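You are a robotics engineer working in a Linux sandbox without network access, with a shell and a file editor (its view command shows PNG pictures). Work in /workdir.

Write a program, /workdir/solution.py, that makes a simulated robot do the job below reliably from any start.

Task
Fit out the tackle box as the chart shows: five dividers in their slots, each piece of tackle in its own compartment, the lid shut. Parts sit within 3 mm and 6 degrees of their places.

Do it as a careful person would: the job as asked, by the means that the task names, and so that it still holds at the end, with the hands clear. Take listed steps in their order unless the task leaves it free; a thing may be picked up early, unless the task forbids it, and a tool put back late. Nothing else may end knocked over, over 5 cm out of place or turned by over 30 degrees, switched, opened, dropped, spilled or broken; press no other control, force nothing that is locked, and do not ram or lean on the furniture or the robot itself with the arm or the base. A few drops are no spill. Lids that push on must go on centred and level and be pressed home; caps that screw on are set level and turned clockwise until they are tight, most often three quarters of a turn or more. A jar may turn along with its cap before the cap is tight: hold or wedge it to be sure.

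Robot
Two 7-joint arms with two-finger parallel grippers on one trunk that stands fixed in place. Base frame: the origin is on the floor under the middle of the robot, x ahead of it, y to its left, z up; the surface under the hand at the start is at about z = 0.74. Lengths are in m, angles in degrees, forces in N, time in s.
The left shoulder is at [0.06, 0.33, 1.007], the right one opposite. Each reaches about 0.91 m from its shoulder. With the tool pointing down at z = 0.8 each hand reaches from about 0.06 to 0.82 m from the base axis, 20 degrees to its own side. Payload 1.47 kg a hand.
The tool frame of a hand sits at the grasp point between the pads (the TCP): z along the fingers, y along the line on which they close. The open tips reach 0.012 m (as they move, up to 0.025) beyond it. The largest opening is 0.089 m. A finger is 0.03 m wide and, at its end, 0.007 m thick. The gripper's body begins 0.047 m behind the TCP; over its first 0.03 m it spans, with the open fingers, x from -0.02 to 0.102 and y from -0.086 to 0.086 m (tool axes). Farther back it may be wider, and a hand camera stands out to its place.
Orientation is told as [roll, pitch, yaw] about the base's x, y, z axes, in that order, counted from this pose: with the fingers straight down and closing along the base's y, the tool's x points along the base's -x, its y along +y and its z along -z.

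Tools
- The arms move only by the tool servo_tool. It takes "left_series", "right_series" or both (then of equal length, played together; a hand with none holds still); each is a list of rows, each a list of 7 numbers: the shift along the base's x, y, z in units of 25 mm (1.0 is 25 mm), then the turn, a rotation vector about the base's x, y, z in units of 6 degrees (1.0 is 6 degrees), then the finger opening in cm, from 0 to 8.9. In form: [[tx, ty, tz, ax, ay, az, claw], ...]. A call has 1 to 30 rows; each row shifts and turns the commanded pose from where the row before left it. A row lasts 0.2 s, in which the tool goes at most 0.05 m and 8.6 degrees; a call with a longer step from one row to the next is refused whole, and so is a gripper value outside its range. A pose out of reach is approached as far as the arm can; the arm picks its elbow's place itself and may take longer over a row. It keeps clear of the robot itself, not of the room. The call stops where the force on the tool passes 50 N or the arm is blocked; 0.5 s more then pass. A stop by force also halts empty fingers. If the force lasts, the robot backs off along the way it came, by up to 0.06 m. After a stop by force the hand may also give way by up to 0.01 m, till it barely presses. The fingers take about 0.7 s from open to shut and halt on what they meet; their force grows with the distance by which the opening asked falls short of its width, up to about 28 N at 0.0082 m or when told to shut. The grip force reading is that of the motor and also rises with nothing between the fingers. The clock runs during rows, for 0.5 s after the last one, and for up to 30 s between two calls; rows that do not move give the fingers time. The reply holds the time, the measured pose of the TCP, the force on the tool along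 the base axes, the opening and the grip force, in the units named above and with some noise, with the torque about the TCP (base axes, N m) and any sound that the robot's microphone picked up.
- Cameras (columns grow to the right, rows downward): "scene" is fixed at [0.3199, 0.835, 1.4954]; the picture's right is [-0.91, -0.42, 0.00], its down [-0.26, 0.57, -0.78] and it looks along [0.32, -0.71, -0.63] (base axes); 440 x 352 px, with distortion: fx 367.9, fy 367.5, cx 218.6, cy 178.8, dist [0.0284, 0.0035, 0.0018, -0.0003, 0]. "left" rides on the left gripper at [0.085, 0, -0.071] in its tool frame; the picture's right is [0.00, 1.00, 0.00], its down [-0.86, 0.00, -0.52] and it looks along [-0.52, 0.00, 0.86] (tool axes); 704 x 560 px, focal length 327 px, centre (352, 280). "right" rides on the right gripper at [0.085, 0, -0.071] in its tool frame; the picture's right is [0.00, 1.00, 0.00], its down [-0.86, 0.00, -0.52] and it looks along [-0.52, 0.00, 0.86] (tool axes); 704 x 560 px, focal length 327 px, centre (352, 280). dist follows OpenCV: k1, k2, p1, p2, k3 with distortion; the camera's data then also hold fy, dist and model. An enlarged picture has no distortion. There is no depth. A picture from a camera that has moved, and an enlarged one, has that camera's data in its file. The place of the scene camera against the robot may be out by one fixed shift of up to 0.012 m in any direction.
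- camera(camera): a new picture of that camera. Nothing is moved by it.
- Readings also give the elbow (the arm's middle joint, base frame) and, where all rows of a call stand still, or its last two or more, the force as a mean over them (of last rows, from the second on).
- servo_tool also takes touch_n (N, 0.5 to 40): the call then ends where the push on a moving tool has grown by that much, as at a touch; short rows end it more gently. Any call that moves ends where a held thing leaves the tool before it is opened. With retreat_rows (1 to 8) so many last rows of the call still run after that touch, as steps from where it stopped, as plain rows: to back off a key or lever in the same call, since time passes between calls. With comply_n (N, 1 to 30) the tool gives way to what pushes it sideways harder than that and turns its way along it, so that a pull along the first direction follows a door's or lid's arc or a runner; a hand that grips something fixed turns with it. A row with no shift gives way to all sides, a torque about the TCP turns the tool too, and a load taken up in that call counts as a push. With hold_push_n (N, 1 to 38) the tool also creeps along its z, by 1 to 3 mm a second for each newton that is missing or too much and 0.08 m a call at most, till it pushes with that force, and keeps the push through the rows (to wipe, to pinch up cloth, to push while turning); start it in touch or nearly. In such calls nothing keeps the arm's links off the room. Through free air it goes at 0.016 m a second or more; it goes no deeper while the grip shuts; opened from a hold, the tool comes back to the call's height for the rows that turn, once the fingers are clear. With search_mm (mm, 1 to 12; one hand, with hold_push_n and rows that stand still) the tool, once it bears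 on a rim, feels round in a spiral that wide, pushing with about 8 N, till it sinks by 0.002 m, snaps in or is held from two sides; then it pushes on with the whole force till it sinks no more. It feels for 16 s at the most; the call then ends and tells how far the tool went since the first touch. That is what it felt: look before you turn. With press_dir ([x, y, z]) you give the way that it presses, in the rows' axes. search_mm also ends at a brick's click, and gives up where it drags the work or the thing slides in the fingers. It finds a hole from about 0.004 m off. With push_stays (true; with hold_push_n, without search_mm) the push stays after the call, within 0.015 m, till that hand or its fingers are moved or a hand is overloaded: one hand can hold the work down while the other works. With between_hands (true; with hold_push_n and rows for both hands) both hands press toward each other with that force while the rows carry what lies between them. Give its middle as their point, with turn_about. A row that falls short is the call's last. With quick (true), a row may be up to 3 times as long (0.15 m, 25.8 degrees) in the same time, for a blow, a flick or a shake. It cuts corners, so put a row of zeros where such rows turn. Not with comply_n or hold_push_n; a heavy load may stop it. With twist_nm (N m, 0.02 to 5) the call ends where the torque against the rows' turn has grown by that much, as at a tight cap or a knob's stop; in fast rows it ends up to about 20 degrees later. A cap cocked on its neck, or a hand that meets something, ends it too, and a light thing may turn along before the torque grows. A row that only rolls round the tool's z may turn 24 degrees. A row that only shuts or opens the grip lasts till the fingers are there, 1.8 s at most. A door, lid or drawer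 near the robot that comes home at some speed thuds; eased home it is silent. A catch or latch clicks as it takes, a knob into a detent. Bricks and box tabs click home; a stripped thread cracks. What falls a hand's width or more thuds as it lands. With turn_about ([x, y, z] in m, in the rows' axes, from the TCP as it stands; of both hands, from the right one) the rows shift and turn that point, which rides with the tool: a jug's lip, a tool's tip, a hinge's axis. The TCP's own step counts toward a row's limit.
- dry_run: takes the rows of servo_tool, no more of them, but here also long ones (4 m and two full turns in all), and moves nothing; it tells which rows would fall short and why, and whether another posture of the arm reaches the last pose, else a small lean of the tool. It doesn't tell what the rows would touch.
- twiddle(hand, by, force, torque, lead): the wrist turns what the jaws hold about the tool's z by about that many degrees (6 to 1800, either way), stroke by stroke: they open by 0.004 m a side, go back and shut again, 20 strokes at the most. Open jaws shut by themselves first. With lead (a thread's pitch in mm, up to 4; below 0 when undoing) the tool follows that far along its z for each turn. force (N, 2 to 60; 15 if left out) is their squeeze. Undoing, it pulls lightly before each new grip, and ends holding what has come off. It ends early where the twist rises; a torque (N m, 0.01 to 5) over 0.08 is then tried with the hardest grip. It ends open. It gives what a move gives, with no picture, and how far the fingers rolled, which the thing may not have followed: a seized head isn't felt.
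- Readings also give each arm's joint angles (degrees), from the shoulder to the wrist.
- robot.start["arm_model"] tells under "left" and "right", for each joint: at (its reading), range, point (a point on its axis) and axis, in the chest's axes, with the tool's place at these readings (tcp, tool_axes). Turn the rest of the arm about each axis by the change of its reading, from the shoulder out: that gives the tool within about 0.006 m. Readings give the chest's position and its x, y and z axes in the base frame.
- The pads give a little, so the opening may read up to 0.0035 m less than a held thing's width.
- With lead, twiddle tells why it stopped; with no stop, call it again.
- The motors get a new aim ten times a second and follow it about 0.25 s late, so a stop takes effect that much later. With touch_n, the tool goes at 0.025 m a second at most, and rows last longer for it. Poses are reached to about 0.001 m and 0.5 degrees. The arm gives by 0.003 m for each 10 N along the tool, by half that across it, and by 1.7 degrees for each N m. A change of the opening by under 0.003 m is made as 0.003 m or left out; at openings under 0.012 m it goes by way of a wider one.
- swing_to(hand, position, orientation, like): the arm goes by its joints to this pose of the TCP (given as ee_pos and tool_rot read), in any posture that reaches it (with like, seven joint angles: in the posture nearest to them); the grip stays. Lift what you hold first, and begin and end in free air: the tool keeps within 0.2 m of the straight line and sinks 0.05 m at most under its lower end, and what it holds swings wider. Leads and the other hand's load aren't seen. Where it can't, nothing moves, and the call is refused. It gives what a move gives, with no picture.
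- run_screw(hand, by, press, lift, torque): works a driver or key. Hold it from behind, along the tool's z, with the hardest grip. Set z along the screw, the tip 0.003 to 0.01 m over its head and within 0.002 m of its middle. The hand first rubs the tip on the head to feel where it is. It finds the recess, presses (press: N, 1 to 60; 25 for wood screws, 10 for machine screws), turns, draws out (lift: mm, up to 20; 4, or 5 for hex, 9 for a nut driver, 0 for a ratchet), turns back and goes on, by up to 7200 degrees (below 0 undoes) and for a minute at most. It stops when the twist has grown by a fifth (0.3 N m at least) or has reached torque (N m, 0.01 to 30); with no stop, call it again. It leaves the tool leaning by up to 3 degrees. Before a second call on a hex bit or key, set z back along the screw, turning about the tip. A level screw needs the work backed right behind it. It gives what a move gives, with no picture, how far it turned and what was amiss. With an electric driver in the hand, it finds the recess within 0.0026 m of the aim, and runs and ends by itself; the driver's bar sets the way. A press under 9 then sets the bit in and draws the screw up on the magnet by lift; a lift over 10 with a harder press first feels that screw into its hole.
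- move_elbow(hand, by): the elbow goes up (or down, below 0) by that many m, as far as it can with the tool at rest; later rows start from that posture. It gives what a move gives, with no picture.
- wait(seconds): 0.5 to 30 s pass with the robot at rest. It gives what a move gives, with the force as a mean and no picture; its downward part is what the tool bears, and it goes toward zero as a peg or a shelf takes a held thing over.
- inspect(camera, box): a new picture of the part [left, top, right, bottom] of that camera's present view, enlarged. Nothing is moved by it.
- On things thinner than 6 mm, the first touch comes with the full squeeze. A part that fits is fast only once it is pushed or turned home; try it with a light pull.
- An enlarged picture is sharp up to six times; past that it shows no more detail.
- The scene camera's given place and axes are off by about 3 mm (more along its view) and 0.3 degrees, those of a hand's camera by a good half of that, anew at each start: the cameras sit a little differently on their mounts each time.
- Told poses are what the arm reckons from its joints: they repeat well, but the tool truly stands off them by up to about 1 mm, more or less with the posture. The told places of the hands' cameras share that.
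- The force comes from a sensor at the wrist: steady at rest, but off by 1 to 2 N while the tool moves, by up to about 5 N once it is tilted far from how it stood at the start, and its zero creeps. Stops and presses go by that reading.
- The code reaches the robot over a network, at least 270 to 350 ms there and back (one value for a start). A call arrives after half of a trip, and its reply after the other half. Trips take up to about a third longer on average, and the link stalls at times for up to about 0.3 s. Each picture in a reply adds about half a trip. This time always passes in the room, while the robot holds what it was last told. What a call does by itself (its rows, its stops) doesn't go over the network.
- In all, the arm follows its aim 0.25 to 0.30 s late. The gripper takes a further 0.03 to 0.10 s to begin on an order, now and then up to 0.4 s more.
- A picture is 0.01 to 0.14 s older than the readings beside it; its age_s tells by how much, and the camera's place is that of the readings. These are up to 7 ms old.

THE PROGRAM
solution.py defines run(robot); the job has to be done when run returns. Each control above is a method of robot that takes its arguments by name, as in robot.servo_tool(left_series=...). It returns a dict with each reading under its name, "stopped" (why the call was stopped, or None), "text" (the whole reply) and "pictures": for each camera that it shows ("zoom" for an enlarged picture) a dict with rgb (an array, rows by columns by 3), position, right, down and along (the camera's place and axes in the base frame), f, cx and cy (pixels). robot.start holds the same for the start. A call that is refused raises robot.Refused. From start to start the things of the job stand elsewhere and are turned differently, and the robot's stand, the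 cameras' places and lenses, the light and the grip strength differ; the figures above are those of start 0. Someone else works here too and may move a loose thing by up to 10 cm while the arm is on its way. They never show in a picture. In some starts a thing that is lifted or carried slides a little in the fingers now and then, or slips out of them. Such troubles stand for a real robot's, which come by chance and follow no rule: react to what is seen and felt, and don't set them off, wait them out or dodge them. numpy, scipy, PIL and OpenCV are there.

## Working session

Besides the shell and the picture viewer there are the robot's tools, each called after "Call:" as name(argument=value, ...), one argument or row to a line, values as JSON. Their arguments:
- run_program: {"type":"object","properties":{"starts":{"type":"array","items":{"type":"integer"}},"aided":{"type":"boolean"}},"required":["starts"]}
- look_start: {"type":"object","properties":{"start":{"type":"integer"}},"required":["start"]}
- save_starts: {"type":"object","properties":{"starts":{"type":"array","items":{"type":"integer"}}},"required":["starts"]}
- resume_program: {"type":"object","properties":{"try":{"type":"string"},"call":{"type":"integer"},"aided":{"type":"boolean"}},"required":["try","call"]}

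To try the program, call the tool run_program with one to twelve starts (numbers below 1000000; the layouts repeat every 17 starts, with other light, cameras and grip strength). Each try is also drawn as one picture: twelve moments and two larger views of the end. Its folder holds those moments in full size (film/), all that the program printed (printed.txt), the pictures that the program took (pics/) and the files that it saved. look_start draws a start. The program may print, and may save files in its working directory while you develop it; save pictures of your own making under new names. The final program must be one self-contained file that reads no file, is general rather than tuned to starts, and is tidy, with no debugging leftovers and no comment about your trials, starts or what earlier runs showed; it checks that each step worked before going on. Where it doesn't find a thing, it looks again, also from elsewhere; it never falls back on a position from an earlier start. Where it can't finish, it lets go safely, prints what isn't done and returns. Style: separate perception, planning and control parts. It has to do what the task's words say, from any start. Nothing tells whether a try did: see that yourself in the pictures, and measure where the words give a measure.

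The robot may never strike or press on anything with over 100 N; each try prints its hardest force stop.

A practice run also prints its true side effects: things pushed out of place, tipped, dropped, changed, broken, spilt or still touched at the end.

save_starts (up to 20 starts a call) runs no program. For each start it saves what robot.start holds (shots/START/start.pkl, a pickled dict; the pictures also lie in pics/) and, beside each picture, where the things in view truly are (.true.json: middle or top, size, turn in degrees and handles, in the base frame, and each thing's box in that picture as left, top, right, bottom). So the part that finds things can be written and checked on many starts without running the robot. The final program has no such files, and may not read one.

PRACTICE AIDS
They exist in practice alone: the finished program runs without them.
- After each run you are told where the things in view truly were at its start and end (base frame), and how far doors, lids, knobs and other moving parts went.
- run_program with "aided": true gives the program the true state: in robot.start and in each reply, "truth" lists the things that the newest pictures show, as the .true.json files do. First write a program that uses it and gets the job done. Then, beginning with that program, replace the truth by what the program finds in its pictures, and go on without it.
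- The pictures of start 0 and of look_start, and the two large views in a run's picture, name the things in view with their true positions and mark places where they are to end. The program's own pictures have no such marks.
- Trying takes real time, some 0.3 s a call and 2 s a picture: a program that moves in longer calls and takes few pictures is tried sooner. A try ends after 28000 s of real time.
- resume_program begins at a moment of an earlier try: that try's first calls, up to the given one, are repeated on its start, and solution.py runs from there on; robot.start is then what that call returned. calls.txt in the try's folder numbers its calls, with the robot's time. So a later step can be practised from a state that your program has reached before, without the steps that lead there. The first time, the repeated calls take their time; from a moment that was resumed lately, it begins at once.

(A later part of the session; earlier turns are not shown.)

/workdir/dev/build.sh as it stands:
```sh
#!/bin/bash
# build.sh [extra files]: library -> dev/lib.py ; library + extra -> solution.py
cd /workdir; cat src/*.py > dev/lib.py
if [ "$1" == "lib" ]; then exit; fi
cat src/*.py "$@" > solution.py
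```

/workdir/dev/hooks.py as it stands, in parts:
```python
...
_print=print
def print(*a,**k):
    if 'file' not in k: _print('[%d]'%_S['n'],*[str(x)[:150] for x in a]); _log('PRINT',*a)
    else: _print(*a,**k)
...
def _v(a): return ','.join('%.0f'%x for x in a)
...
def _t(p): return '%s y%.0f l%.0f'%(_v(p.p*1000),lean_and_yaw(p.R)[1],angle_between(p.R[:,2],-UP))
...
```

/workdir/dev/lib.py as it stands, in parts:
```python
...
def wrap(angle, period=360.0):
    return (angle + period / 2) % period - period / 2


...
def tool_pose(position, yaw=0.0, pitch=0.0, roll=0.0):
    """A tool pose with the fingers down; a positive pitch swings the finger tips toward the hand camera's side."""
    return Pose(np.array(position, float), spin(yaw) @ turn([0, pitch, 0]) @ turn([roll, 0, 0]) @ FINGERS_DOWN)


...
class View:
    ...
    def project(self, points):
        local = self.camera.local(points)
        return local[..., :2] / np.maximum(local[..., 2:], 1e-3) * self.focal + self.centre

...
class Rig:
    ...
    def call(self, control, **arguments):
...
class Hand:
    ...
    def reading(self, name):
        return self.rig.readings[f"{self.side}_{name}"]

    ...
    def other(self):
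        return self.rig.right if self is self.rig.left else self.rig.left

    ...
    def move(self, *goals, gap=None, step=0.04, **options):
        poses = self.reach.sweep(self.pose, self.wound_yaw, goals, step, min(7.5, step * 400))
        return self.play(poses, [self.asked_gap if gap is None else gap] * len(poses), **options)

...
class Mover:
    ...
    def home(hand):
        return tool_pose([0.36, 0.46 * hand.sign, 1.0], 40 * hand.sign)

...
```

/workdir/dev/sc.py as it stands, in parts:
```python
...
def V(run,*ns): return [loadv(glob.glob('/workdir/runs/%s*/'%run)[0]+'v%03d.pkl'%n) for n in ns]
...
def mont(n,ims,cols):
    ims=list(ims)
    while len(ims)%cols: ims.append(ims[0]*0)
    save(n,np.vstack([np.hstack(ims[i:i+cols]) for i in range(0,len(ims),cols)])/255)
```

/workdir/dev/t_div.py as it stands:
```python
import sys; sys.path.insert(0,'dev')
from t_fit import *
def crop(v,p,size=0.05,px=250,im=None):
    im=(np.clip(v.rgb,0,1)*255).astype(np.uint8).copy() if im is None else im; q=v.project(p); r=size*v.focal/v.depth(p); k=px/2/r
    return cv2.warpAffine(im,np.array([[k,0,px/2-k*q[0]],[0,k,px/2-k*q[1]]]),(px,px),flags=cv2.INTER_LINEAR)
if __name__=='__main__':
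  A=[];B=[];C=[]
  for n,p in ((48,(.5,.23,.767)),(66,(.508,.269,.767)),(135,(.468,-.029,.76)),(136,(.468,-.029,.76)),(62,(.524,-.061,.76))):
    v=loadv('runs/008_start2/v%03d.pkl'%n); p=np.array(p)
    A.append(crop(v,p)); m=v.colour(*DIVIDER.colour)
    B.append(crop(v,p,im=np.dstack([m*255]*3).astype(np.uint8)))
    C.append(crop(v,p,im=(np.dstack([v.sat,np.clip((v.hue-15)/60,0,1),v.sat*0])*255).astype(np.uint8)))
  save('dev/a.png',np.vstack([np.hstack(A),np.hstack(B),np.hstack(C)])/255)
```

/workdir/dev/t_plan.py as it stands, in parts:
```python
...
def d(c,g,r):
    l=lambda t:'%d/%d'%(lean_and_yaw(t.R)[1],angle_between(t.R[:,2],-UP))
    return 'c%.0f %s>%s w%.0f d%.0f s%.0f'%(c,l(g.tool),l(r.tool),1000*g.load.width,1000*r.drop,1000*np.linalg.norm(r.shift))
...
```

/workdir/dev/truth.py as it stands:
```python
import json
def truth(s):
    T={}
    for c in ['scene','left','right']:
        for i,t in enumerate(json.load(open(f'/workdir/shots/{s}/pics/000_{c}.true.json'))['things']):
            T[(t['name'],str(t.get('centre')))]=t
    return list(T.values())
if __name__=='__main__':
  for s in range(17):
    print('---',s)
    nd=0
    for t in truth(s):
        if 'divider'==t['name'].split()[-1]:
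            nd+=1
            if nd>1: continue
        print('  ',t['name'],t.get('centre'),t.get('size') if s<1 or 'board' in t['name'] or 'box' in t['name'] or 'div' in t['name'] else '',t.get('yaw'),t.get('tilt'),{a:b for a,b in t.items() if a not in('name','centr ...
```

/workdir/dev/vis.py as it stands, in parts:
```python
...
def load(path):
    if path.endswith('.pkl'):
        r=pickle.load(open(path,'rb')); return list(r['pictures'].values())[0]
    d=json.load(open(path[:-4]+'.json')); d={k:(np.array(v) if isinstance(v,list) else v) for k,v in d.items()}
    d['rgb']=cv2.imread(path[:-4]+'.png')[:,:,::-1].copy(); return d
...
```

```bash
cd /workdir; cat dev/sc.py; cat dev/t_all.py; cat dev/t_plan.py | head -60; grep -v " dry " runs/019_start4/log.txt | grep -v "grip 0\|lifted F" | cut -c1-190 | sed -n 40,150p
```

```text
import sys; sys.path.insert(0,'/workdir/dev')
from t_div import *
from t_plan import CELLS,SL
KN={k.name:k for k in (*TACKLE,DIVIDER)}
KEY={'minnow':'minnow','pencil':'pencil','crank':'crank','popper':'popper','sinker':'sinker','bead tub':'tub','float':'float','leader spool':'spool','divider':'yellow divider'}
def V(run,*ns): return [loadv(glob.glob('/workdir/runs/%s*/'%run)[0]+'v%03d.pkl'%n) for n in ns]
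def scene_at(v):
    d=v.d; sc=Scene(Pose(*d['box'])); b=follow_box(v,sc.box)
    sc.seated=set(d['seated']); sc.things=[Sighting(KN[n],Pose(p,R),m) for n,p,R,m in d['things']]
    sc.chart=Chart(SL,{k:Compartment(*c) for k,c in CELLS.items()},Block(Pose(np.array([3.,0,0])),np.ones(3)*.1))
    if d.get('board'): sc.board=Pose(*d['board'])
    if d.get('rack'): sc.rack=Pose(*d['rack'])
    if b is not None: sc.move_box(b)
    return sc
def truth_of(vs,kind,p=None):
    c=[t for v in vs for t in v.d['truth'] or [] if KEY[kind.name] in t['name']]
    return min(c,key=lambda t:0 if p is None else np.linalg.norm(np.array(t['centre'])-p)) if c else None
def fmt(a): return ','.join('%.1f'%x for x in a)
def drawb(v,kind,pose,blocks,reach=0.004,size=0.06,px=240):
    im=(np.clip(v.rgb,0,1)**0.7*255).astype(np.uint8).copy(); q=v.project(pose.p); r=size*v.focal/v.depth(pose.p); k=px/2/r
    M=np.array([[k,0,px/2-k*q[0]],[0,k,px/2-k*q[1]]]); im=cv2.warpAffine(im,M,(px,px),flags=cv2.INTER_CUBIC)
    for o in outlines(v,kind,pose): cv2.polylines(im,[np.round((o*k+M[:,2])*8).astype(np.int32)],True,(0,255,255),1,cv2.LINE_AA,3)
    for p in border(v,kind,pose,reach,blocks): cv2.circle(im,tuple(np.round(p*k+M[:,2]).astype(int).tolist()),0,(255,0,0),2)
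    return im
def mont(n,ims,cols):
    ims=list(ims)
    while len(ims)%cols: ims.append(ims[0]*0)
    save(n,np.vstack([np.hstack(ims[i:i+cols]) for i in range(0,len(ims),cols)])/255)
from t_flat import *
for s in map(int,sys.argv[1:]):
    R=reaches(s); sc=scene_of(s); sc.things=[t for t in sc.things if t.kind is not DIVIDER]; sc.seated=set(SL)
    for th in list(sc.things):
        c=chain(sc,R,th,compartment_rests(sc.box,Compartment(*CELLS[th.kind]),th.kind),5)
        if len(c)>1 or not c[0].startswith('IN') or float(c[0].split()[2][1:])>22: print(s,th.kind.name,c,flush=True)
        sc.things.remove(th)
import sys,time; sys.path.insert(0,'dev')
from t_fit import *
from truth import truth
CELLS={MINNOW:(2,0,3),PENCIL:(2,3,6),CRANK:(1,0,2),POPPER:(1,2,5),SINKER:(1,5,6),TUB:(0,0,1),FLOAT:(0,1,4),SPOOL:(0,4,6)}
SL=[(0,1),(0,4),(1,2),(1,5),(2,3)]
def scene_of(s):
    T=truth(s); g=lambda n:[t for t in T if n in t['name']]
    b=[t for t in T if t['name']=='tackle box'][0]; sc=Scene(level_pose(*b['centre'][:2],RIM_Z,b['yaw']+90))
    for t in g('tackle board'): sc.board=level_pose(*t['centre'][:2],.746,t['yaw']+90)
    for t in g('divider board'): sc.rack=level_pose(*t['centre'][:2],.746,t['yaw']+90)
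    for n,k in K.items():
        for t in g(n)[:1]:
            p=level_pose(*t['centre'],t['yaw']+180)
            if k.form=='round': p=p@Pose(R=turn([t['tilt'],0,0]))
            if k is FLOAT: p=p@Pose(R=turn([0,7,0]))
            sc.things.append(Sighting(k,p,1))
    if sc.rack: sc.things+=[Sighting(DIVIDER,p,1) for p in rack_places(sc.rack)]
    sc.chart=Chart(SL,{k:Compartment(*c) for k,c in CELLS.items()},Block(Pose(np.array([3.,0,0])),np.ones(3)*.1))
    ax=[np.arange(l,h,PLAN_CELL) for l,h in WORK_AREA.T]; pl=np.ones((len(ax[0]),len(ax[1]))); pl[ax[0]<sc.box.p[0]-.19]=0
    sc.bare={'x':ndimage.distance_transform_edt(np.pad(pl,1))[1:-1,1:-1]*PLAN_CELL}
    return sc
def d(c,g,r):
    l=lambda t:'%d/%d'%(lean_and_yaw(t.R)[1],angle_between(t.R[:,2],-UP))
    return 'c%.0f %s>%s w%.0f d%.0f s%.0f'%(c,l(g.tool),l(r.tool),1000*g.load.width,1000*r.drop,1000*np.linalg.norm(r.shift))
def reaches(s):
    st=pickle.load(open(f'shots/{s}/start.pkl','rb')); return {x:Reach.of(st,x) for x in ('left','right')}
if __name__=='__main__':
  for s in map(int,sys.argv[1:]):
    R=reaches(s); sc=scene_of(s); out=[]; t0=time.time()
    for th,sl in zip(sc.things_of(DIVIDER),SL):
        p=next(plan_transfers(R['left'],th,slot_rests(sc.box,*sl),sc.obstacles(th)),None); out.append('%.0f'%p[0] if p else 'NONE')
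    sc.seated=set(SL); out=['div '+','.join(out)]
    for th in sc.things:
        if th.kind is DIVIDER: continue
        t1=time.time()
        p=next(plan_transfers(R['right'],th,compartment_rests(sc.box,Compartment(*CELLS[th.kind]),th.kind),sc.obstacles(th)),None)
        o=((d(p[0],*p[1]) if p[0]>18 or s==2 else '%.0f'%p[0]) if p else 'NONE')
        if not p:
            p=next(plan_transfers(R['right'],th,table_rests(sc,th.kind,th.pose,th),sc.obstacles(th)),None); o+=' relay '+(d(p[0],*p[1]) if p else 'NONE')
        out.append(th.kind.name[:3]+' '+o+(' (%.0fs)'%(time.time()-t1) if time.time()-t1>4 else ''))
    print(s,'%.0fs'%(time.time()-t0),' | '.join(out),flush=True)
[151 273s] choose minnow 4s right 429,-383,767 y147 l0 open 31/12.6 -> 580,84,772 y-83 l7 drop 2 shift 0
[153 276s] confirm True m0.85 err -1,-0,0 yaw 0 tilt 0/0
[158 285s] picked gap 0.0123
[161 292s]   reply ['right hand out of reach, approached as far as the arm can: row 3 (row 3: joint 1 at its end (1 is at the shoulder); short by 0.0
[164 302s]   reply ['right hand out of reach, approached as far as the arm can: row 1 (row 1: joint 1 at its end (1 is at the shoulder); short by 0.0
[164 302s] PRINT Setback: the right hand didn't arrive: None.
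[165 304s]   reply ['right hand out of reach, approached as far as the arm can: row 1 (row 1: joint 1 at its end (1 is at the shoulder); short by 0.0
[167 308s] let go 404,6,767 y-83 l0 drop 0 F [0.0, 0.0, 1.4]
[169 311s] PRINT set down minnow 400,40,748
[175 318s] inspect True minnow m0.87 err 1,-1,0 yaw -0 tilt 0/0  [172, 175]
[181 332s] choose minnow 12s right 400,1,772 y97 l13 open 30/12.4 -> 580,80,780 y97 l13 drop 5 shift 0
[183 341s] confirm True m0.86 err 2,-1,0 yaw 0 tilt 0/0
[188 351s] picked gap 0.0103
[194 355s] in_hand True err 2,-3,3 yaw -1 tilt 1/4 moved 4.5mm 0.9deg gap 0.0103
[195 360s] let go 580,82,776 y97 l13 drop 4 F [0.2, -1.0, 2.9]
[207 394s] inspect True minnow m0.79 err -0,-3,-0 yaw 1 tilt 0/0 OFF -0,3 y-2 [203, 207]
[214 408s] inspect True pencil m0.88 err 1,-0,0 yaw -0 tilt 0/0  [210, 214]
[217 421s] choose pencil 10s right 491,-227,779 y-90 l0 open 34/15.5 -> 595,-35,777 y-83 l7 drop 6 shift 3
[219 428s] confirm True m0.90 err 1,-0,0 yaw -0 tilt 0/0
[224 438s] picked gap 0.0147
[230 442s] in_hand True err 1,2,4 yaw -0 tilt 8/7 moved 3.5mm 4.1deg gap 0.0147
[231 446s] let go 593,-32,779 y-84 l8 drop 7 F [0.1, -0.6, -0.2]
[239 458s] inspect True pencil m0.78 err 1,0,-0 yaw -1 tilt 0/0 OFF 1,4 y0 [236, 239]
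[249 473s] survey right False cra 0.55 board 516,-234,746 rack 496,318,746
[256 497s] inspect True crank m0.80 err 0,-1,0 yaw 1 tilt 0/0  [252, 256]
[257 497s] choose crank 3s right 481,-329,779 y-89 l0 open 38/19.9 -> 525,111,771 y-84 l0 drop 0 shift 3
[260 507s] confirm True m0.77 err 0,-1,0 yaw 1 tilt 0/0
[265 517s] picked gap 0.0187
[268 522s]   reply ['right hand out of reach, approached as far as the arm can: row 1 (row 1: joint 1 at its end (1 is at the shoulder); short by 0.0
[271 533s]   reply ['right hand out of reach, approached as far as the arm can: row 1 (row 1: joint 1 at its end (1 is at the shoulder); short by 0.0
[271 533s] PRINT Setback: the right hand didn't arrive: the arm fell short.
[273 538s] let go 402,16,767 y-84 l1 drop 0 F [0.5, 0.0, 2.5]
[275 541s] PRINT set down crank 400,40,748
[281 547s] inspect True crank m0.84 err 1,-2,0 yaw 1 tilt 0/0  [278, 281]
[299 560s] choose crank 19s right 402,19,771 y-82 l34 open 37/19.3 -> 525,110,787 y-84 l34 drop 12 shift 0
[301 575s] confirm True m0.86 err 0,-2,0 yaw 0 tilt 0/0
[307 586s] PRINT Setback: the fingers missed the crank.
[313 592s] inspect True crank m0.85 err -0,-1,0 yaw 0 tilt 0/0  [310, 313]
[333 626s] choose crank 21s right 401,38,771 y-79 l34 open 37/19.3 -> 525,110,787 y-84 l34 drop 12 shift 0
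[335 630s] confirm True m0.87 err -0,-1,0 yaw 0 tilt 0/0
[341 640s] PRINT Setback: the fingers missed the crank.
[348 652s] inspect True crank m0.88 err -2,-3,0 yaw 0 tilt 0/0  [345, 348]
[352 665s] choose crank 5s left 400,49,767 y101 l0 open 38/19.9 -> 524,110,771 y97 l0 drop 0 shift 3
[354 668s] confirm True m0.89 err -2,-2,0 yaw 1 tilt 0/0
[360 680s] PRINT Setback: the fingers missed the crank.
[366 686s] inspect True crank m0.86 err -2,-2,-0 yaw -0 tilt 0/0  [363, 366]
[367 686s] choose crank 1s left 354,123,767 y-79 l0 open 38/19.9 -> 523,110,771 y-83 l0 drop 0 shift 3
[369 691s] confirm True m0.88 err -2,-3,-0 yaw -0 tilt 0/0
[374 701s] picked gap 0.0191
[380 704s] in_hand True err 1,-3,-1 yaw 3 tilt 0/0 moved 0.0mm 0.0deg gap 0.0191
[381 709s] let go 523,109,771 y-83 l0 drop -0 F [0.0, 0.1, 0.2]
[394 732s] survey right False cra 0.87 pop 0.88 sin 0.73 bea 0.87 flo 0.86 lea 0.90 board 517,-234,746 rack 496,318,746
[400 757s] inspect True popper m0.89 err 1,0,0 yaw -1 tilt 0/0  [397, 400]
[403 761s] choose popper 1s right 350,-107,767 y-163 l0 open 32/14.3 -> 536,2,771 y-83 l0 drop 0 shift 0
[405 764s] confirm True m0.90 err 1,0,0 yaw -1 tilt 0/0
[410 774s] picked gap 0.0141
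[416 779s] in_hand True err 1,0,3 yaw -2 tilt 3/0 moved 3.0mm 2.8deg gap 0.0141
[417 784s] let go 537,4,772 y-84 l3 drop 4 F [0.1, -0.4, 0.3]
[425 794s] inspect True popper m0.79 err 1,-1,-0 yaw -0 tilt 0/0 OFF 1,-1 y0 [422, 425]
[432 811s] inspect True sinker m0.77 err 1,2,1 yaw 0 tilt 0/0  [429, 432]
[433 811s] choose sinker 1s right 534,-303,783 y105 l0 open 40/22.3 -> 541,-38,784 y96 l0 drop 10 shift 0
[435 815s] confirm True m0.75 err 1,2,1 yaw 0 tilt 0/0
[440 825s] picked gap 0.0224
[446 830s] in_hand True err -0,3,-0 yaw 0 tilt 0/1 moved 0.0mm 0.0deg gap 0.0224
[447 834s] let go 542,-40,784 y96 l0 drop 10 F [-0.1, -0.5, -0.6]
[457 852s] inspect True sinker m0.82 err 1,1,0 yaw 0 tilt 0/0 OFF -0,-1 y-97 [453, 457]
[464 866s] inspect True bead tub m0.87 err 0,0,1 yaw 0 tilt 94/86  [460, 464]
[464 866s] choose bead tub 4s None
[470 878s] inspect True float m0.84 err 0,0,-0 yaw -0 tilt 7/19  [467, 470]
[471 878s] choose float 1s right 590,-194,779 y-65 l0 open 36/17.6 -> 475,66,771 y-84 l0 drop 0 shift 0
[473 884s] confirm True m0.86 err 0,0,-0 yaw -0 tilt 7/19
[478 894s] picked gap 0.0176
[482 897s] in_hand False err 0,0,-0 yaw 0 tilt 7/17 moved 0.0mm 0.0deg gap 0.0176
[483 901s] let go 476,66,771 y-84 l0 drop 0 F [0.0, -0.5, 0.3]
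[491 910s] inspect True float m0.65 err 2,-19,3 yaw 180 tilt 9/19 OFF 1,-19 y-180 [488, 491]
[493 910s] choose float 17s None
[499 936s] inspect True leader spool m0.91 err 0,0,0 yaw 0 tilt 0/0  [496, 499]
[500 936s] choose leader spool 3s right 663,-143,770 y-150 l0 open 60/42.0 -> 483,-26,788 y6 l7 drop 12 shift 0
[502 943s] confirm True m0.92 err 0,0,0 yaw 0 tilt 0/0
[507 953s] picked gap 0.0416
[511 959s] in_hand True err 0,1,-0 yaw 0 tilt 7/7 moved 0.0mm 0.0deg gap 0.0416
[512 963s]   reply ["stopped in row 7 (right hand): the force on the tool changed by as much as was asked; the commanded pose now lies on the row's l
[517 965s] in_hand True err 1,0,0 yaw 0 tilt 7/10 moved 0.0mm 0.0deg gap 0.0416
[518 969s] let go 483,-26,789 y6 l7 drop 12 F [0.3, -0.4, -0.1]
[526 979s] inspect True leader spool m0.88 err 1,-1,-0 yaw 0 tilt 0/0 OFF 2,-1 y-93 [523, 526]
[526 979s] choose bead tub 4s None
[526 979s] choose bead tub 5s None
[529 999s] choose bead tub 4s right 585,-88,773 y84 l0 open 44/26.0 -> 399,40,772 y6 l4 drop 0 shift 0
[531 1005s] confirm True m0.89 err 0,0,1 yaw 0 tilt 94/86
[536 1015s] picked gap 0.026
[539 1027s] let go 399,40,771 y6 l4 drop 0 F [0.2, -0.6, 0.3]
[540 1028s]   reply ['heard: thud, thud, thud']
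[541 1030s] PRINT set down bead tub 400,40,752
[553 1046s] inspect False bead tub m0.00 err -106,23,739 yaw 0 tilt 90/86  []
[564 1065s] survey right False  board 517,-234,746 rack 496,318,746
[580 1097s] survey left False  board 517,-234,746 rack 495,316,746
[594 1128s] survey right True  board 516,-235,746 rack 495,316,746
[608 1160s] survey left True  board 516,-235,746 rack 495,317,746
[608 1160s] PRINT Setback: the bead tub wasn't found.
[612 1188s] choose float 12s right 479,33,779 y-83 l8 open 17/12.5 -> 471,88,772 y97 l8 drop 2 shift 0
[614 1192s] confirm True m0.62 err 2,-20,3 yaw 180 tilt 9/19
[619 1202s] picked gap 0.0103
[620 1207s]   reply ['right hand out of reach, approached as far as the arm can: row 18 (row 18: joint 1 at its end (1 is at the shoulder); short by 0
[623 1217s]   reply ['right hand out of reach, approached as far as the arm can: row 1 (row 1: joint 1 at its end (1 is at the shoulder); short by 0.0
[623 1217s] PRINT Setback: the right hand didn't arrive: the arm fell short.
[625 1222s] let go 388,62,769 y96 l8 drop 2 F [-0.3, -0.3, 0.2]
[627 1226s] PRINT set down float 390,40,748
[634 1238s] inspect True float m0.80 err 1,-0,-0 yaw -0 tilt 7/19  [630, 634]
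[638 1249s] choose float 3s right 392,19,767 y96 l0 open 36/17.6 -> 476,66,771 y-84 l0 drop 0 shift 0
[641 1258s] confirm True m0.83 err 0,-0,-0 yaw -0 tilt 7/19
[646 1268s] picked gap 0.0176
```

```bash
cd /workdir; python3 -c "
import pickle,numpy as np
st=pickle.load(open('shots/4/start.pkl','rb'))
for s in ('left','right'):
    m=st['arm_model'][s]
    for k,v in m.items(): print(s,k,np.round(v,3).tolist() if not isinstance(v,str) else v)
"; grep " dry " runs/019_start4/log.txt | head -5 | cut -c1-300; grep -n "out of reach" runs/019_start4/printed.txt | head -3; sed -n 155,166p runs/019_start4/calls.txt | cut -c1-200; ls runs
```

```text
left at [39.2, -15.84, -14.04, 115.45, -3.73, 79.98, -153.59]
left range [[-175.0, 175.0], [-116.0, 118.0], [-175.0, 175.0], [-3.0, 181.0], [-175.0, 175.0], [-95.0, 178.0], [-175.0, 175.0]]
left point [[0.06, 0.33, 0.0], [0.06, 0.33, 0.0], [-0.002, 0.381, 0.282], [0.044, 0.36, 0.296], [0.361, 0.208, 0.312], [0.361, 0.208, 0.312], [0.429, 0.174, 0.215]]
left axis [[0.0, 0.0, -1.0], [0.632, 0.775, 0.0], [0.212, -0.173, -0.962], [0.432, 0.899, -0.066], [-0.882, 0.437, 0.174], [0.444, 0.896, -0.002], [0.001, 0.002, 1.0]]
[179 332s]   dry right hand would fall short: row 5, 6 (row 5: joint 1 at its end (1 is at the shoulder); short by 0.006 m and 0.0 degrees; another posture of the arm reaches the last pose)
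[180 332s]   dry right hand would fall short: row 5, 6 (row 5: joint 1 at its end (1 is at the shoulder); short by 0.006 m and 0.0 degrees; another posture of the arm reaches the last pose)
[285 560s]   dry right hand would fall short: row 8, 9 (row 8: joint 1 at its end (1 is at the shoulder); short by 0.024 m and 0.0 degrees; another posture of the arm reaches the last pose)
[286 560s]   dry right hand would fall short: row 5, 6 (row 5: joint 1 at its end (1 is at the shoulder); short by 0.023 m and 0.0 degrees; another posture of the arm reaches the last pose)
[287 560s]   dry right hand would fall short: row 5, 6 (row 5: joint 1 at its end (1 is at the shoulder); short by 0.112 m and 1.0 degrees; another posture of the arm reaches the last pose)
155 279.6 s servo_tool
156 281.9 s servo_tool
157 283.3 s servo_tool
158 285.4 s servo_tool
159 289.9 s servo_tool
160 290.2 s camera
161 292.0 s servo_tool
162 298.9 s servo_tool
163 301.3 s servo_tool
164 302.4 s servo_tool
165 303.6 s servo_tool
166 306.2 s servo_tool
002_start1
003_start5
004_start5
005_start2
006_start10
007_start0
007_start1
007_start4
007_start6
008_start2
009_start2
010_start2
011_start2
012_start2
012_start5
013_start2
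014_start2
015_start2
016_start2
016_start5
017_start2
018_start2
019_start4
019_start5Traceback (most recent call last):
  File "<string>", line 6, in <module>
    for k,v in m.items(): print(s,k,np.round(v,3).tolist() if not isinstance(v,str) else v)
                                    ~~~~~~~~^^^^^
    return _wrapfunc(a, 'round', decimals=decimals, out=out)
    return _wrapit(obj, method, *args, **kwds)
    result = getattr(arr, method)(*args, **kwds)
numpy._core._exceptions._UFuncOutputCastingError: Cannot cast ufunc 'multiply' output from dtype('float64') to dtype('bool') with casting rule 'same_kind'
```

```bash
cd /workdir; python3 -c "
import pickle,numpy as np
st=pickle.load(open('shots/4/start.pkl','rb'))
for s in ('right',):
    m=st['arm_model'][s]
    for k,v in m.items(): print(s,k,v)
for s in range(17):
    st=pickle.load(open('shots/%d/start.pkl'%s,'rb')); print(s,st['left_joint angles'],st['right_joint angles'])
" | cut -c1-260
cat > dev/x20.py <<'EOF'
def _main(job):
    rig=job.rig
    def J(h,tag): _print(tag,_t(h.pose),_v(h.reading('joint angles')),'elb',_v(np.array(h.reading('elbow'))*1000))
    for h in (rig.right,rig.left):
        s=h.sign; home=job.mover.home(h); h.other.move(job.mover.home(h.other))
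        def tour():
            for p in ([.43,.38*s,.9,-147*s],[.47,-.08*s,.9,83*s],[.58,-.11*s,.98,83*s],[.4,0,.9,-97*s],[.35,.2*s,.9,0],[.5,-.1*s,.9,83*s]):
                r=h.move(tool_pose(p[:3],p[3])); J(h,str(r)[:12])
            h.move(home); J(h,'home')
        h.move(home); J(h,'home')
        tour()
        j=np.array(h.reading('joint angles'))
        if j[1]<0:
            like=[wrap(j[0]+180),-j[1],wrap(j[2]+180),*j[3:]]
            try:
                r=rig.call('swing_to',hand=h.side,position=list(h.reading('ee_pos')),orientation=list(h.reading('tool_rot')),like=[float(x) for x in like]); _print(r['text'][:200].replace('\n',' '))
            except Setback as e: _print(e)
            J(h,'swung'); tour()
EOF
dev/build.sh dev/hooks.py dev/x20.py
```

```text
right at [87.72, -38.34, -61.51, 119.2, -33.37, 82.85, -142.95]
right range [[-175.0, 175.0], [-116.0, 118.0], [-175.0, 175.0], [-3.0, 181.0], [-175.0, 175.0], [-95.0, 178.0], [-175.0, 175.0]]
right point [[0.06, -0.33, 0.0], [0.06, -0.33, 0.0], [0.0528, -0.5116, 0.2298], [0.0996, -0.4938, 0.2453], [0.4029, -0.3181, 0.267], [0.4029, -0.3181, 0.267], [0.4636, -0.2723, 0.1701]]
right axis [[0.0, 0.0, 1.0], [-0.9992, 0.0399, 0.0], [-0.0247, -0.6198, 0.7843], [-0.4492, 0.7078, 0.5452], [0.7917, 0.5981, -0.1243], [-0.6029, 0.7978, -0.0008], [0.0007, -0.0004, -1.0]]
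right slides [False, False, False, False, False, False, False]
right tcp [0.4637, -0.2724, 0.0203]
right tool_axes [[-1.0, -0.0005, -0.0007], [-0.0005, 1.0, -0.0004], [0.0007, -0.0004, -1.0]]
0 [27.7, -5.4, 2.1, 111.5, 0.2, 73.9, -150.2] [76.7, -35.1, -67.6, 122.3, -33.3, 75.3, -157.0]
1 [27.3, -3.4, 3.3, 115.9, 0.2, 67.5, -149.4] [73.0, -46.5, -39.4, 123.2, -27.6, 95.3, -139.1]
2 [40.3, -7.4, -11.8, 121.4, -1.7, 65.8, -150.9] [80.5, -31.1, -45.9, 117.4, -21.9, 85.6, -139.3]
3 [39.7, -14.9, -14.1, 117.8, -3.7, 76.7, -153.1] [-54.8, 39.9, 88.1, 99.9, -40.4, 81.2, -139.9]
4 [39.2, -15.8, -14.0, 115.5, -3.7, 80.0, -153.6] [87.7, -38.3, -61.5, 119.2, -33.4, 82.8, -143.0]
5 [29.0, -0.7, 4.1, 108.5, 0.1, 72.1, -146.8] [72.9, -46.9, -39.2, 123.4, -27.7, 95.5, -139.1]
6 [4.4, 11.2, 26.0, 92.3, -5.0, 77.6, -149.1] [75.9, -40.6, -41.5, 120.3, -25.9, 91.9, -139.1]
7 [29.1, -0.1, 4.3, 109.0, 0.1, 71.1, -146.6] [75.5, -40.5, -43.0, 124.7, -26.4, 87.4, -138.7]
8 [28.8, -1.9, 3.5, 111.0, 0.0, 70.9, -147.8] [-59.6, -37.1, 46.1, 128.9, 26.2, 79.8, 155.1]
9 [27.1, 2.2, 7.9, 108.1, -0.3, 69.7, -144.8] [65.2, -34.9, -53.3, 123.5, -27.8, 80.3, -157.5]
10 [13.3, 3.2, 15.1, 101.8, -1.0, 75.1, -151.3] [63.5, -40.0, -48.8, 127.4, -29.2, 82.6, -153.6]
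11 [38.2, -14.9, -1.2, 113.6, -0.3, 81.3, -142.8] [88.7, -35.9, -61.7, 121.0, -31.7, 79.8, -141.5]
12 [40.3, -11.7, -13.1, 116.1, -2.7, 75.4, -151.8] [71.7, -47.8, -39.4, 125.9, -28.1, 94.1, -139.3]
13 [41.3, -7.5, -11.7, 110.0, -1.6, 77.3, -150.0] [82.5, -24.5, -50.5, 123.1, -19.5, 74.0, -139.9]
14 [40.8, -7.1, -11.6, 116.6, -1.5, 70.4, -150.2] [-100.8, -25.4, 84.7, 108.1, 26.2, 75.9, 156.4]
15 [35.7, -9.0, 4.4, 106.7, 0.7, 82.1, -140.1] [-90.9, -19.7, 73.4, 118.7, 20.3, 68.5, 153.8]
16 [50.1, -15.8, -11.6, 117.8, -3.3, 77.7, -140.5] [80.1, -32.1, -72.1, 118.3, -31.6, 75.1, -160.0]
```

Call:
run_program(
  starts=[4],
  aided=true,
)

```text
start 4: the program ran to its end; ended at 155 s after 38 calls; force stops 0; side effects: none; picture: runs/020_start4/film.png
truly, at the start (base frame, m): tackle box middle [0.533, 0.057, 0.758], turned -84.0 degrees; yellow divider middle [0.515, 0.396, 0.767], turned -103.0 degrees; yellow divider middle [0.506, 0.357, 0.767], turned -103.0 degrees; yellow divider middle [0.497, 0.318, 0.767], turned -103.0 degrees; yellow divider middle [0.488, 0.279, 0.767], turned -103.0 degrees; yellow divider middle [0.479, 0.24, 0.767], turned -103.0 degrees; green minnow lure middle [0.459, -0.401, 0.748], turned 147.0 degrees; pink pencil lure middle [0.49, -0.185, 0.76], turned -90.0 degrees; orange crank lure middle [0.48, -0.304, 0.76], turned -90.0 degrees; red popper lure middle [0.381, -0.097, 0.748], turned -162.0 degrees; bell sinker middle [0.533, -0.305, 0.763], turned -90.0 degrees; purple bead tub middle [0.585, -0.088, 0.753], turned -180.0 degrees; white float middle [0.589, -0.193, 0.76], turned -65.0 degrees; blue leader spool middle [0.663, -0.143, 0.748], turned -11.0 degrees; tackle board middle [0.515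, -0.235, 0.75], turned -90.0 degrees; tackle box lid middle [0.667, 0.071, 0.847], turned to 125.0 degrees (shut 0.0, open 125.0)
truly, at the end (base frame, m): tackle box middle [0.533, 0.057, 0.758], turned -84.0 degrees; yellow divider middle [0.515, 0.396, 0.767], turned -103.0 degrees; yellow divider middle [0.506, 0.357, 0.767], turned -103.0 degrees; yellow divider middle [0.497, 0.318, 0.767], turned -103.0 degrees; yellow divider middle [0.488, 0.279, 0.767], turned -103.0 degrees; yellow divider middle [0.479, 0.24, 0.767], turned -103.0 degrees; green minnow lure middle [0.459, -0.401, 0.748], turned 147.0 degrees; pink pencil lure middle [0.49, -0.185, 0.76], turned -90.0 degrees; orange crank lure middle [0.48, -0.304, 0.76], turned -90.0 degrees; red popper lure middle [0.381, -0.097, 0.748], turned -162.0 degrees; bell sinker middle [0.533, -0.305, 0.763], turned -90.0 degrees; purple bead tub middle [0.585, -0.088, 0.753], turned -180.0 degrees; white float middle [0.589, -0.193, 0.76], turned -65.0 degrees; blue leader spool middle [0.663, -0.143, 0.748], turned -11.0 degrees; divider board middle [0.497, 0.318, 0.75], turned -103.0 degrees; tackle board middle [0.515, -0.235, 0.75], turned -90.0 degrees
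truly, parts that move: tackle box lid turns from 0 (shut) to 125 (open) degrees: 125 at the start, 125 to 125 on the way, 125 at the end
 elb 41,-375,1301
None 471,80,899 y-83 l0 54,25,-12,95,6,60,-56 elb 168,-197,1250
None 579,110,980 y-83 l0 44,52,-10,39,8,90,-59 elb 254,-155,1149
None 400,-0,900 y97 l0 83,6,-40,123,5,52,123 elb 102,-261,1294
None 350,-199,900 y0 l0 91,-52,-60,149,-46,71,-118 elb 110,-544,1208
None 500,99,900 y-83 l0 73,37,-39,84,24,67,-67 elb 153,-139,1215
home 360,-460,1000 y-40 l0 50,-57,-51,135,-41,89,-124 elb -55,-531,1194
t: 43.5 left_ee_pos: [0.3602, 0.4597, 1.0004] left_tool_rot: [0.0, 0.0, 40.1] left_ft_force: [0.1, -0.2, 0.1] left_ft_torque: [0.03, 0.02, 0.01] left_finger_gap: 0.0889 left_grip_force: 0.0 left_joint
swung 360,-461,1000 y-40 l0 -128,60,128,135,-43,91,-122 elb -52,-543,1182
None 430,-378,902 y147 l0 -146,18,140,142,-14,52,37 elb 36,-387,1298
None 470,80,900 y-83 l0 -110,-28,149,95,16,62,-62 elb 144,-173,1246
None 580,110,980 y-83 l0 -130,-54,150,38,24,92,-64 elb 248,-143,1143
None 399,0,900 y97 l0 -60,-31,96,120,36,61,101 elb 27,-169,1255
None 350,-200,900 y-0 l0 7,-26,17,152,9,53,-163 elb -25,-325,1292
None 501,100,900 y-83 l0 24,35,28,84,-17,66,-42 elb 238,-225,1221
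home 359,-461,1000 y-40 l0 -12,-30,-10,139,-5,71,-159 elb -41,-319,1287
home 360,460,999 y40 l0 15,-35,-32,138,-18,74,-146 elb -60,392,1272
None 430,381,902 y-147 l0 -8,-13,-0,142,-0,51,25 elb 43,328,1304
None 470,-80,900 y83 l0 25,26,24,95,-12,61,-45 elb 209,238,1248
None 579,-110,979 y83 l0 33,52,20,39,-16,90,-52 elb 271,173,1147
None 399,0,901 y-97 l0 42,5,2,122,-0,52,127 elb 117,276,1294
None 350,200,899 y0 l0 52,-28,-27,153,-16,54,-143 elb 18,421,1287
None 500,-100,900 y83 l0 60,33,-20,84,12,65,-60 elb 178,165,1225
home 361,461,1000 y40 l0 36,-45,-46,136,-31,80,-134 elb -65,468,1239
t: 120.2 left_ee_pos: [0.3617, 0.4602, 1.0009] left_tool_rot: [-0.1, 0.3, 40.2] left_ft_force: [-0.1, 0.3, 0.2] left_ft_torque: [-0.03, -0.04, 0.0] left_finger_gap: 0.0889 left_grip_force: 0.1 left_jo
swung 362,460,1001 y40 l0 -139,49,132,136,-34,83,-130 elb -62,489,1227
None 429,382,900 y-147 l0 -147,17,140,142,-14,52,36 elb 37,385,1299
None 470,-80,899 y83 l0 -110,-28,149,95,16,62,-62 elb 145,173,1245
None 579,-110,980 y83 l0 -129,-54,150,38,24,92,-64 elb 246,143,1144
None 399,-0,901 y-97 l0 -59,-30,96,121,35,61,102 elb 27,173,1258
None 349,200,900 y-0 l0 8,-26,16,153,9,53,-163 elb -26,327,1292
None 501,-100,901 y83 l0 26,34,25,84,-15,66,-44 elb 234,222,1223
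home 359,460,999 y40 l0 -11,-30,-11,139,-5,71,-158 elb -42,320,1287
[38] Not done: the dividers; the tackle; the lid.
calls 38 t 154.7 real 37
```

```bash
cd /workdir; ls runs/019_start4/*.pkl | sed 's/.*v//;s/.pkl//' | awk '$1>525 && $1<556' | tr '\n' ' '; sed -n 529,543p runs/019_start4/calls.txt | tr '\n' ';'; cat dev/tk.py; cat > /tmp/a.py <<'EOF'
import sys; sys.path.insert(0,'/workdir/dev')
from sc import *
ims=[]
for n in (531,544,547,550):
    try: v=V('019_start4',n)[0]
    except Exception as e: continue
    im=(np.clip(v.rgb,0,1)**0.7*255).astype(np.uint8).copy()
    for p in ([.4,.04,.74],[.38,.04,.74],[.36,.04,.74],[.34,.04,.74]):
        cv2.circle(im,tuple(np.round(v.project(np.array(p))).astype(int).tolist()),3,(255,0,0),-1)
    ims.append(cv2.resize(im,None,fx=.7,fy=.7)); print(n,[(t['name'],t['centre']) for t in v.d['truth'] if 'tub' in t['name']])
mont('a',ims,2)
EOF
python3 /tmp/a.py
```

```text
526 531 544 547 550 553 529 999.2 s dry_run;530 1005.1 s servo_tool;531 1005.4 s camera;532 1006.9 s servo_tool;533 1009.2 s servo_tool;534 1011.3 s servo_tool;535 1012.5 s servo_tool;536 1014.6 s servo_tool;537 1021.6 s servo_tool;538 1024.7 s servo_tool;539 1026.7 s servo_tool;540 1028.2 s servo_tool;541 1030.0 s servo_tool;542 1030.4 s dry_run;543 1032.2 s servo_tool;import sys,pickle,cv2,numpy as np
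out=sys.argv[1]; cols=int(sys.argv[2]); sc=float(sys.argv[3]); ims=[]
for f in sys.argv[4:]:
    im=pickle.load(open(f,'rb'))['pic']['rgb'][:,:,::-1]; im=cv2.resize(im,(int(704*sc),int(560*sc)),interpolation=cv2.INTER_AREA if sc<1 else cv2.INTER_CUBIC)
    cv2.putText(im,f.split('/')[-1][:-4],(5,18),0,0.55,(0,255,255),1); ims.append(im)
while len(ims)%cols: ims.append(np.zeros_like(ims[0]))
cv2.imwrite(out,np.vstack([np.hstack(ims[i:i+cols]) for i in range(0,len(ims),cols)]))
531 [('purple bead tub', [0.585, -0.088, 0.753])]
544 [('purple bead tub', [0.503, -0.041, 0.013])]
547 [('purple bead tub', [0.506, 0.017, 0.013])]
550 [('purple bead tub', [0.506, 0.017, 0.013])]Traceback (most recent call last):
  File "/tmp/a.py", line 11, in <module>
    mont('a',ims,2)
    ~~~~^^^^^^^^^^^
  File "/workdir/dev/sc.py", line 28, in mont
    save(n,np.vstack([np.hstack(ims[i:i+cols]) for i in range(0,len(ims),cols)])/255)
    ~~~~^^^^^^^^^^^^^^^^^^^^^^^^^^^^^^^^^^^^^^^^^^^^^^^^^^^^^^^^^^^^^^^^^^^^^^^^^^^^^
  File "/workdir/dev/data.py", line 15, in save
    def save(n,im): cv2.imwrite(n,np.ascontiguousarray((np.clip(im,0,1)*255).astype(np.uint8)[:,:,::-1]))
                    ~~~~~~~~~~~^^^^^^^^^^^^^^^^^^^^^^^^^^^^^^^^^^^^^^^^^^^^^^^^^^^^^^^^^^^^^^^^^^^^^^^^^^
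cv2.error: OpenCV(4.12.0) /io/opencv/modules/imgcodecs/src/loadsave.cpp:1051: error: (-2:Unspecified error) could not find a writer for the specified extension in function 'imwrite_'
```

```bash
cd /workdir; sed -i "s/mont('a'/mont('dev\/a.png'/" /tmp/a.py; python3 /tmp/a.py >/dev/null
```

```text
(no output)
```

View /workdir/dev/a.png

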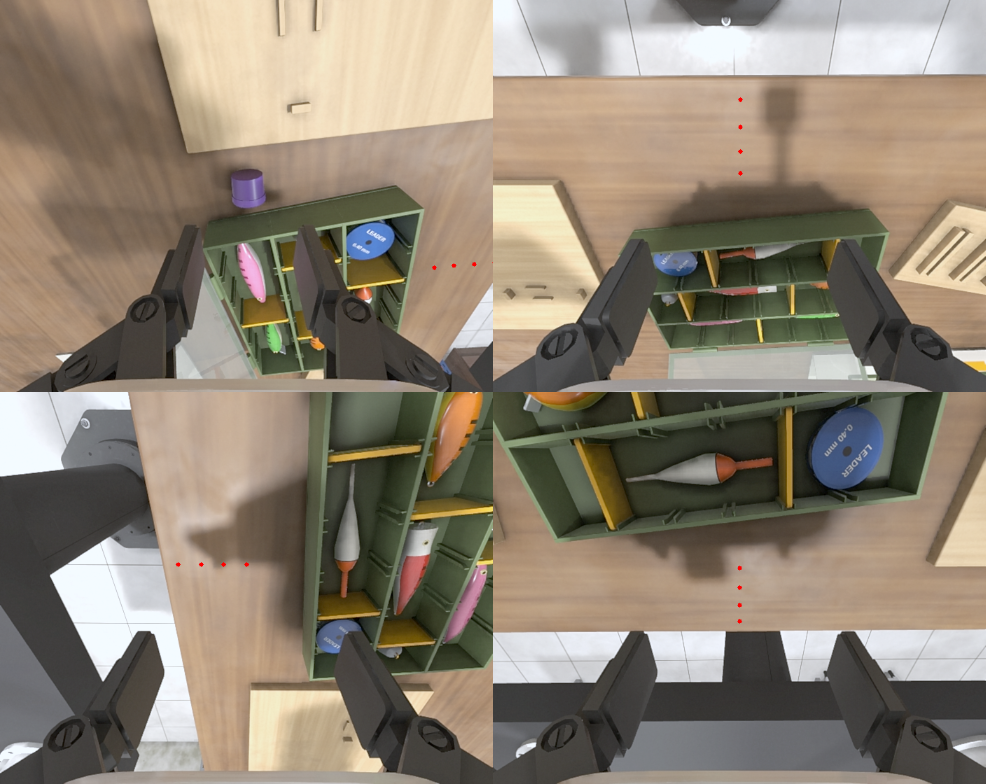

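```bash
cd /workdir; cat > solution.py <<'EOF'
def run(robot):
    def T(tag):
        r=robot.camera(camera='right'); print(tag,[(t['centre'],t['tilt'],t['yaw']) for t in r['truth'] if 'tub' in t['name']])
    def S(rows,**k):
        r=robot.servo_tool(right_series=rows,**k); print('  ',r['t'],r['right_ee_pos'],r['right_tool_rot'],r['right_finger_gap'],r['right_ft_force'],[l for l in r['text'].split('\n') if 'heard' in l])
    T('start')
    S([[0,0,0,0,0,0,3.8]]); T('open')
    T('again')
    S([[0,0,.4,0,0,0,3.8]]); T('up')
    S([[0,0,.4,0,0,0,3.8]]*3); T('up')
EOF
```

```text
(no output)
```

Call:
resume_program(
  try="019_start4",
  call=538,
  aided=true,
)

```text
start 4: the program ran to its end; ended at 1031 s after 8 calls; force stops 0; side effects: none; picture: runs/021_start4/film.png
truly, at the start (base frame, m): tackle box middle [0.533, 0.057, 0.758], turned -84.0 degrees; yellow divider middle [0.515, 0.396, 0.767], turned -103.0 degrees; yellow divider middle [0.506, 0.357, 0.767], turned -103.0 degrees; yellow divider middle [0.497, 0.318, 0.767], turned -103.0 degrees; yellow divider middle [0.488, 0.279, 0.767], turned -103.0 degrees; yellow divider middle [0.479, 0.24, 0.767], turned -103.0 degrees; green minnow lure middle [0.459, -0.401, 0.748], turned 147.0 degrees; pink pencil lure middle [0.49, -0.185, 0.76], turned -90.0 degrees; orange crank lure middle [0.48, -0.304, 0.76], turned -90.0 degrees; red popper lure middle [0.381, -0.097, 0.748], turned -162.0 degrees; bell sinker middle [0.533, -0.305, 0.763], turned -90.0 degrees; purple bead tub middle [0.585, -0.088, 0.753], turned -180.0 degrees; white float middle [0.589, -0.193, 0.76], turned -65.0 degrees; blue leader spool middle [0.663, -0.143, 0.748], turned -11.0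 degrees; tackle board middle [0.515, -0.235, 0.75], turned -90.0 degrees; tackle box lid middle [0.667, 0.071, 0.847], turned to 125.0 degrees (shut 0.0, open 125.0)
truly, at the end (base frame, m): tackle box middle [0.531, 0.056, 0.758], turned -83.0 degrees; yellow divider middle [0.469, 0.124, 0.759], turned -83.0 degrees; yellow divider middle [0.527, 0.093, 0.759], turned -83.0 degrees; yellow divider middle [0.585, 0.062, 0.759], turned 97.0 degrees; yellow divider middle [0.482, 0.012, 0.759], turned -83.0 degrees; yellow divider middle [0.54, -0.02, 0.759], turned -83.0 degrees; pink pencil lure middle [0.591, 0.009, 0.752], turned -82.0 degrees; orange crank lure middle [0.521, 0.136, 0.752], turned -87.0 degrees; red popper lure middle [0.533, 0.038, 0.752], turned -82.0 degrees; bell sinker middle [0.541, -0.04, 0.755], turned -94.0 degrees; purple bead tub middle [0.424, 0.044, 0.751], turned 78.0 degrees; white float middle [0.476, 0.069, 0.752], turned -83.0 degrees; blue leader spool middle [0.487, -0.025, 0.752], turned 142.0 degrees; tackle box lid middle [0.665, 0.071, 0.847], turned to 125.0 degrees (shut 0.0, open 125.0); divider board middle [0.497, 0.316, 0.75], turned -103.0 degrees; tackle board middle [0.515, -0.235, 0.75], turned -90.0 degrees
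truly, parts that move: tackle box lid turns from 0 (shut) to 125 (open) degrees: 125 at the start, 125 to 125 on the way, 125 at the end
start [([0.4, 0.04, 0.777], 82, 103.0)]
   1026.4 [0.3987, 0.0404, 0.7968] [0.3, -4.1, 6.0] 0.0376 [0.0, -0.7, 0.2] []
open [([0.424, 0.044, 0.751], 180, 78.0)]
again [([0.424, 0.044, 0.751], 180, 78.0)]
   1028.3 [0.3982, 0.04, 0.8064] [0.3, -4.1, 6.0] 0.0376 [0.2, -0.6, 0.1] []
up [([0.424, 0.044, 0.751], 180, 78.0)]
   1030.2 [0.3987, 0.0401, 0.8368] [0.3, -4.1, 5.9] 0.0376 [0.1, -0.4, 0.2] []
up [([0.424, 0.044, 0.751], 180, 78.0)]
```

Call:
resume_program(
  try="019_start4",
  call=539,
  aided=true,
)

```text
start 4: the program ran to its end; ended at 1033 s after 8 calls; force stops 0; side effects: none; picture: runs/022_start4/film.png
truly, at the start (base frame, m): tackle box middle [0.533, 0.057, 0.758], turned -84.0 degrees; yellow divider middle [0.515, 0.396, 0.767], turned -103.0 degrees; yellow divider middle [0.506, 0.357, 0.767], turned -103.0 degrees; yellow divider middle [0.497, 0.318, 0.767], turned -103.0 degrees; yellow divider middle [0.488, 0.279, 0.767], turned -103.0 degrees; yellow divider middle [0.479, 0.24, 0.767], turned -103.0 degrees; green minnow lure middle [0.459, -0.401, 0.748], turned 147.0 degrees; pink pencil lure middle [0.49, -0.185, 0.76], turned -90.0 degrees; orange crank lure middle [0.48, -0.304, 0.76], turned -90.0 degrees; red popper lure middle [0.381, -0.097, 0.748], turned -162.0 degrees; bell sinker middle [0.533, -0.305, 0.763], turned -90.0 degrees; purple bead tub middle [0.585, -0.088, 0.753], turned -180.0 degrees; white float middle [0.589, -0.193, 0.76], turned -65.0 degrees; blue leader spool middle [0.663, -0.143, 0.748], turned -11.0 degrees; tackle board middle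 [0.515, -0.235, 0.75], turned -90.0 degrees; tackle box lid middle [0.667, 0.071, 0.847], turned to 125.0 degrees (shut 0.0, open 125.0)
truly, at the end (base frame, m): tackle box middle [0.531, 0.056, 0.758], turned -83.0 degrees; yellow divider middle [0.469, 0.124, 0.759], turned -83.0 degrees; yellow divider middle [0.527, 0.093, 0.759], turned -83.0 degrees; yellow divider middle [0.585, 0.062, 0.759], turned 97.0 degrees; yellow divider middle [0.482, 0.012, 0.759], turned -83.0 degrees; orange crank lure middle [0.521, 0.136, 0.752], turned -87.0 degrees; purple bead tub middle [0.401, 0.04, 0.753], turned 101.0 degrees; white float middle [0.476, 0.069, 0.752], turned -83.0 degrees; blue leader spool middle [0.487, -0.025, 0.752], turned 142.0 degrees; tackle box lid middle [0.665, 0.071, 0.847], turned to 125.0 degrees (shut 0.0, open 125.0); divider board middle [0.497, 0.316, 0.75], turned -103.0 degrees; tackle board middle [0.515, -0.235, 0.75], turned -90.0 degrees
truly, parts that move: tackle box lid turns from 0 (shut) to 125 (open) degrees: 125 at the start, 125 to 125 on the way, 125 at the end
start [([0.4, 0.039, 0.753], 82, 103.0)]
   1028.7 [0.399, 0.0394, 0.7731] [0.3, -4.1, 6.0] 0.0376 [0.1, -0.6, 0.3] []
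open [([0.401, 0.04, 0.753], 86, 101.0)]
again [([0.401, 0.04, 0.753], 86, 101.0)]
   1030.7 [0.3987, 0.0389, 0.7825] [0.3, -4.1, 6.0] 0.0376 [0.1, -0.5, 0.2] []
up [([0.401, 0.04, 0.753], 86, 101.0)]
   1032.6 [0.3989, 0.039, 0.8134] [0.3, -4.2, 5.9] 0.0376 [0.2, -0.5, 0.0] []
up [([0.401, 0.04, 0.753], 86, 101.0)]
```

```bash
cd /workdir; cat > solution.py <<'EOF'
def run(robot):
    print(robot.start['text'][-300:])
    def T(tag):
        for c in ('right','scene'):
            r=robot.camera(camera=c); print(tag,[(t['centre'],t['tilt'],t['yaw']) for t in r['truth'] if 'tub' in t['name']])
    T('start')
EOF
ls runs/019_start4/film; grep -n "thud" runs/019_start4/log.txt; sed -n 536,541p runs/019_start4/calls.txt
```

```text
00_0s.png
01_47s.png
02_109s.png
03_157s.png
04_252s.png
05_355s.png
06_567s.png
07_789s.png
08_979s.png
09_1145s.png
10_1415s.png
11_1566s.png
192:[540 1028s]   reply ['heard: thud, thud, thud']
536 1014.6 s servo_tool
537 1021.6 s servo_tool
538 1024.7 s servo_tool
539 1026.7 s servo_tool
540 1028.2 s servo_tool
541 1030.0 s servo_tool
```

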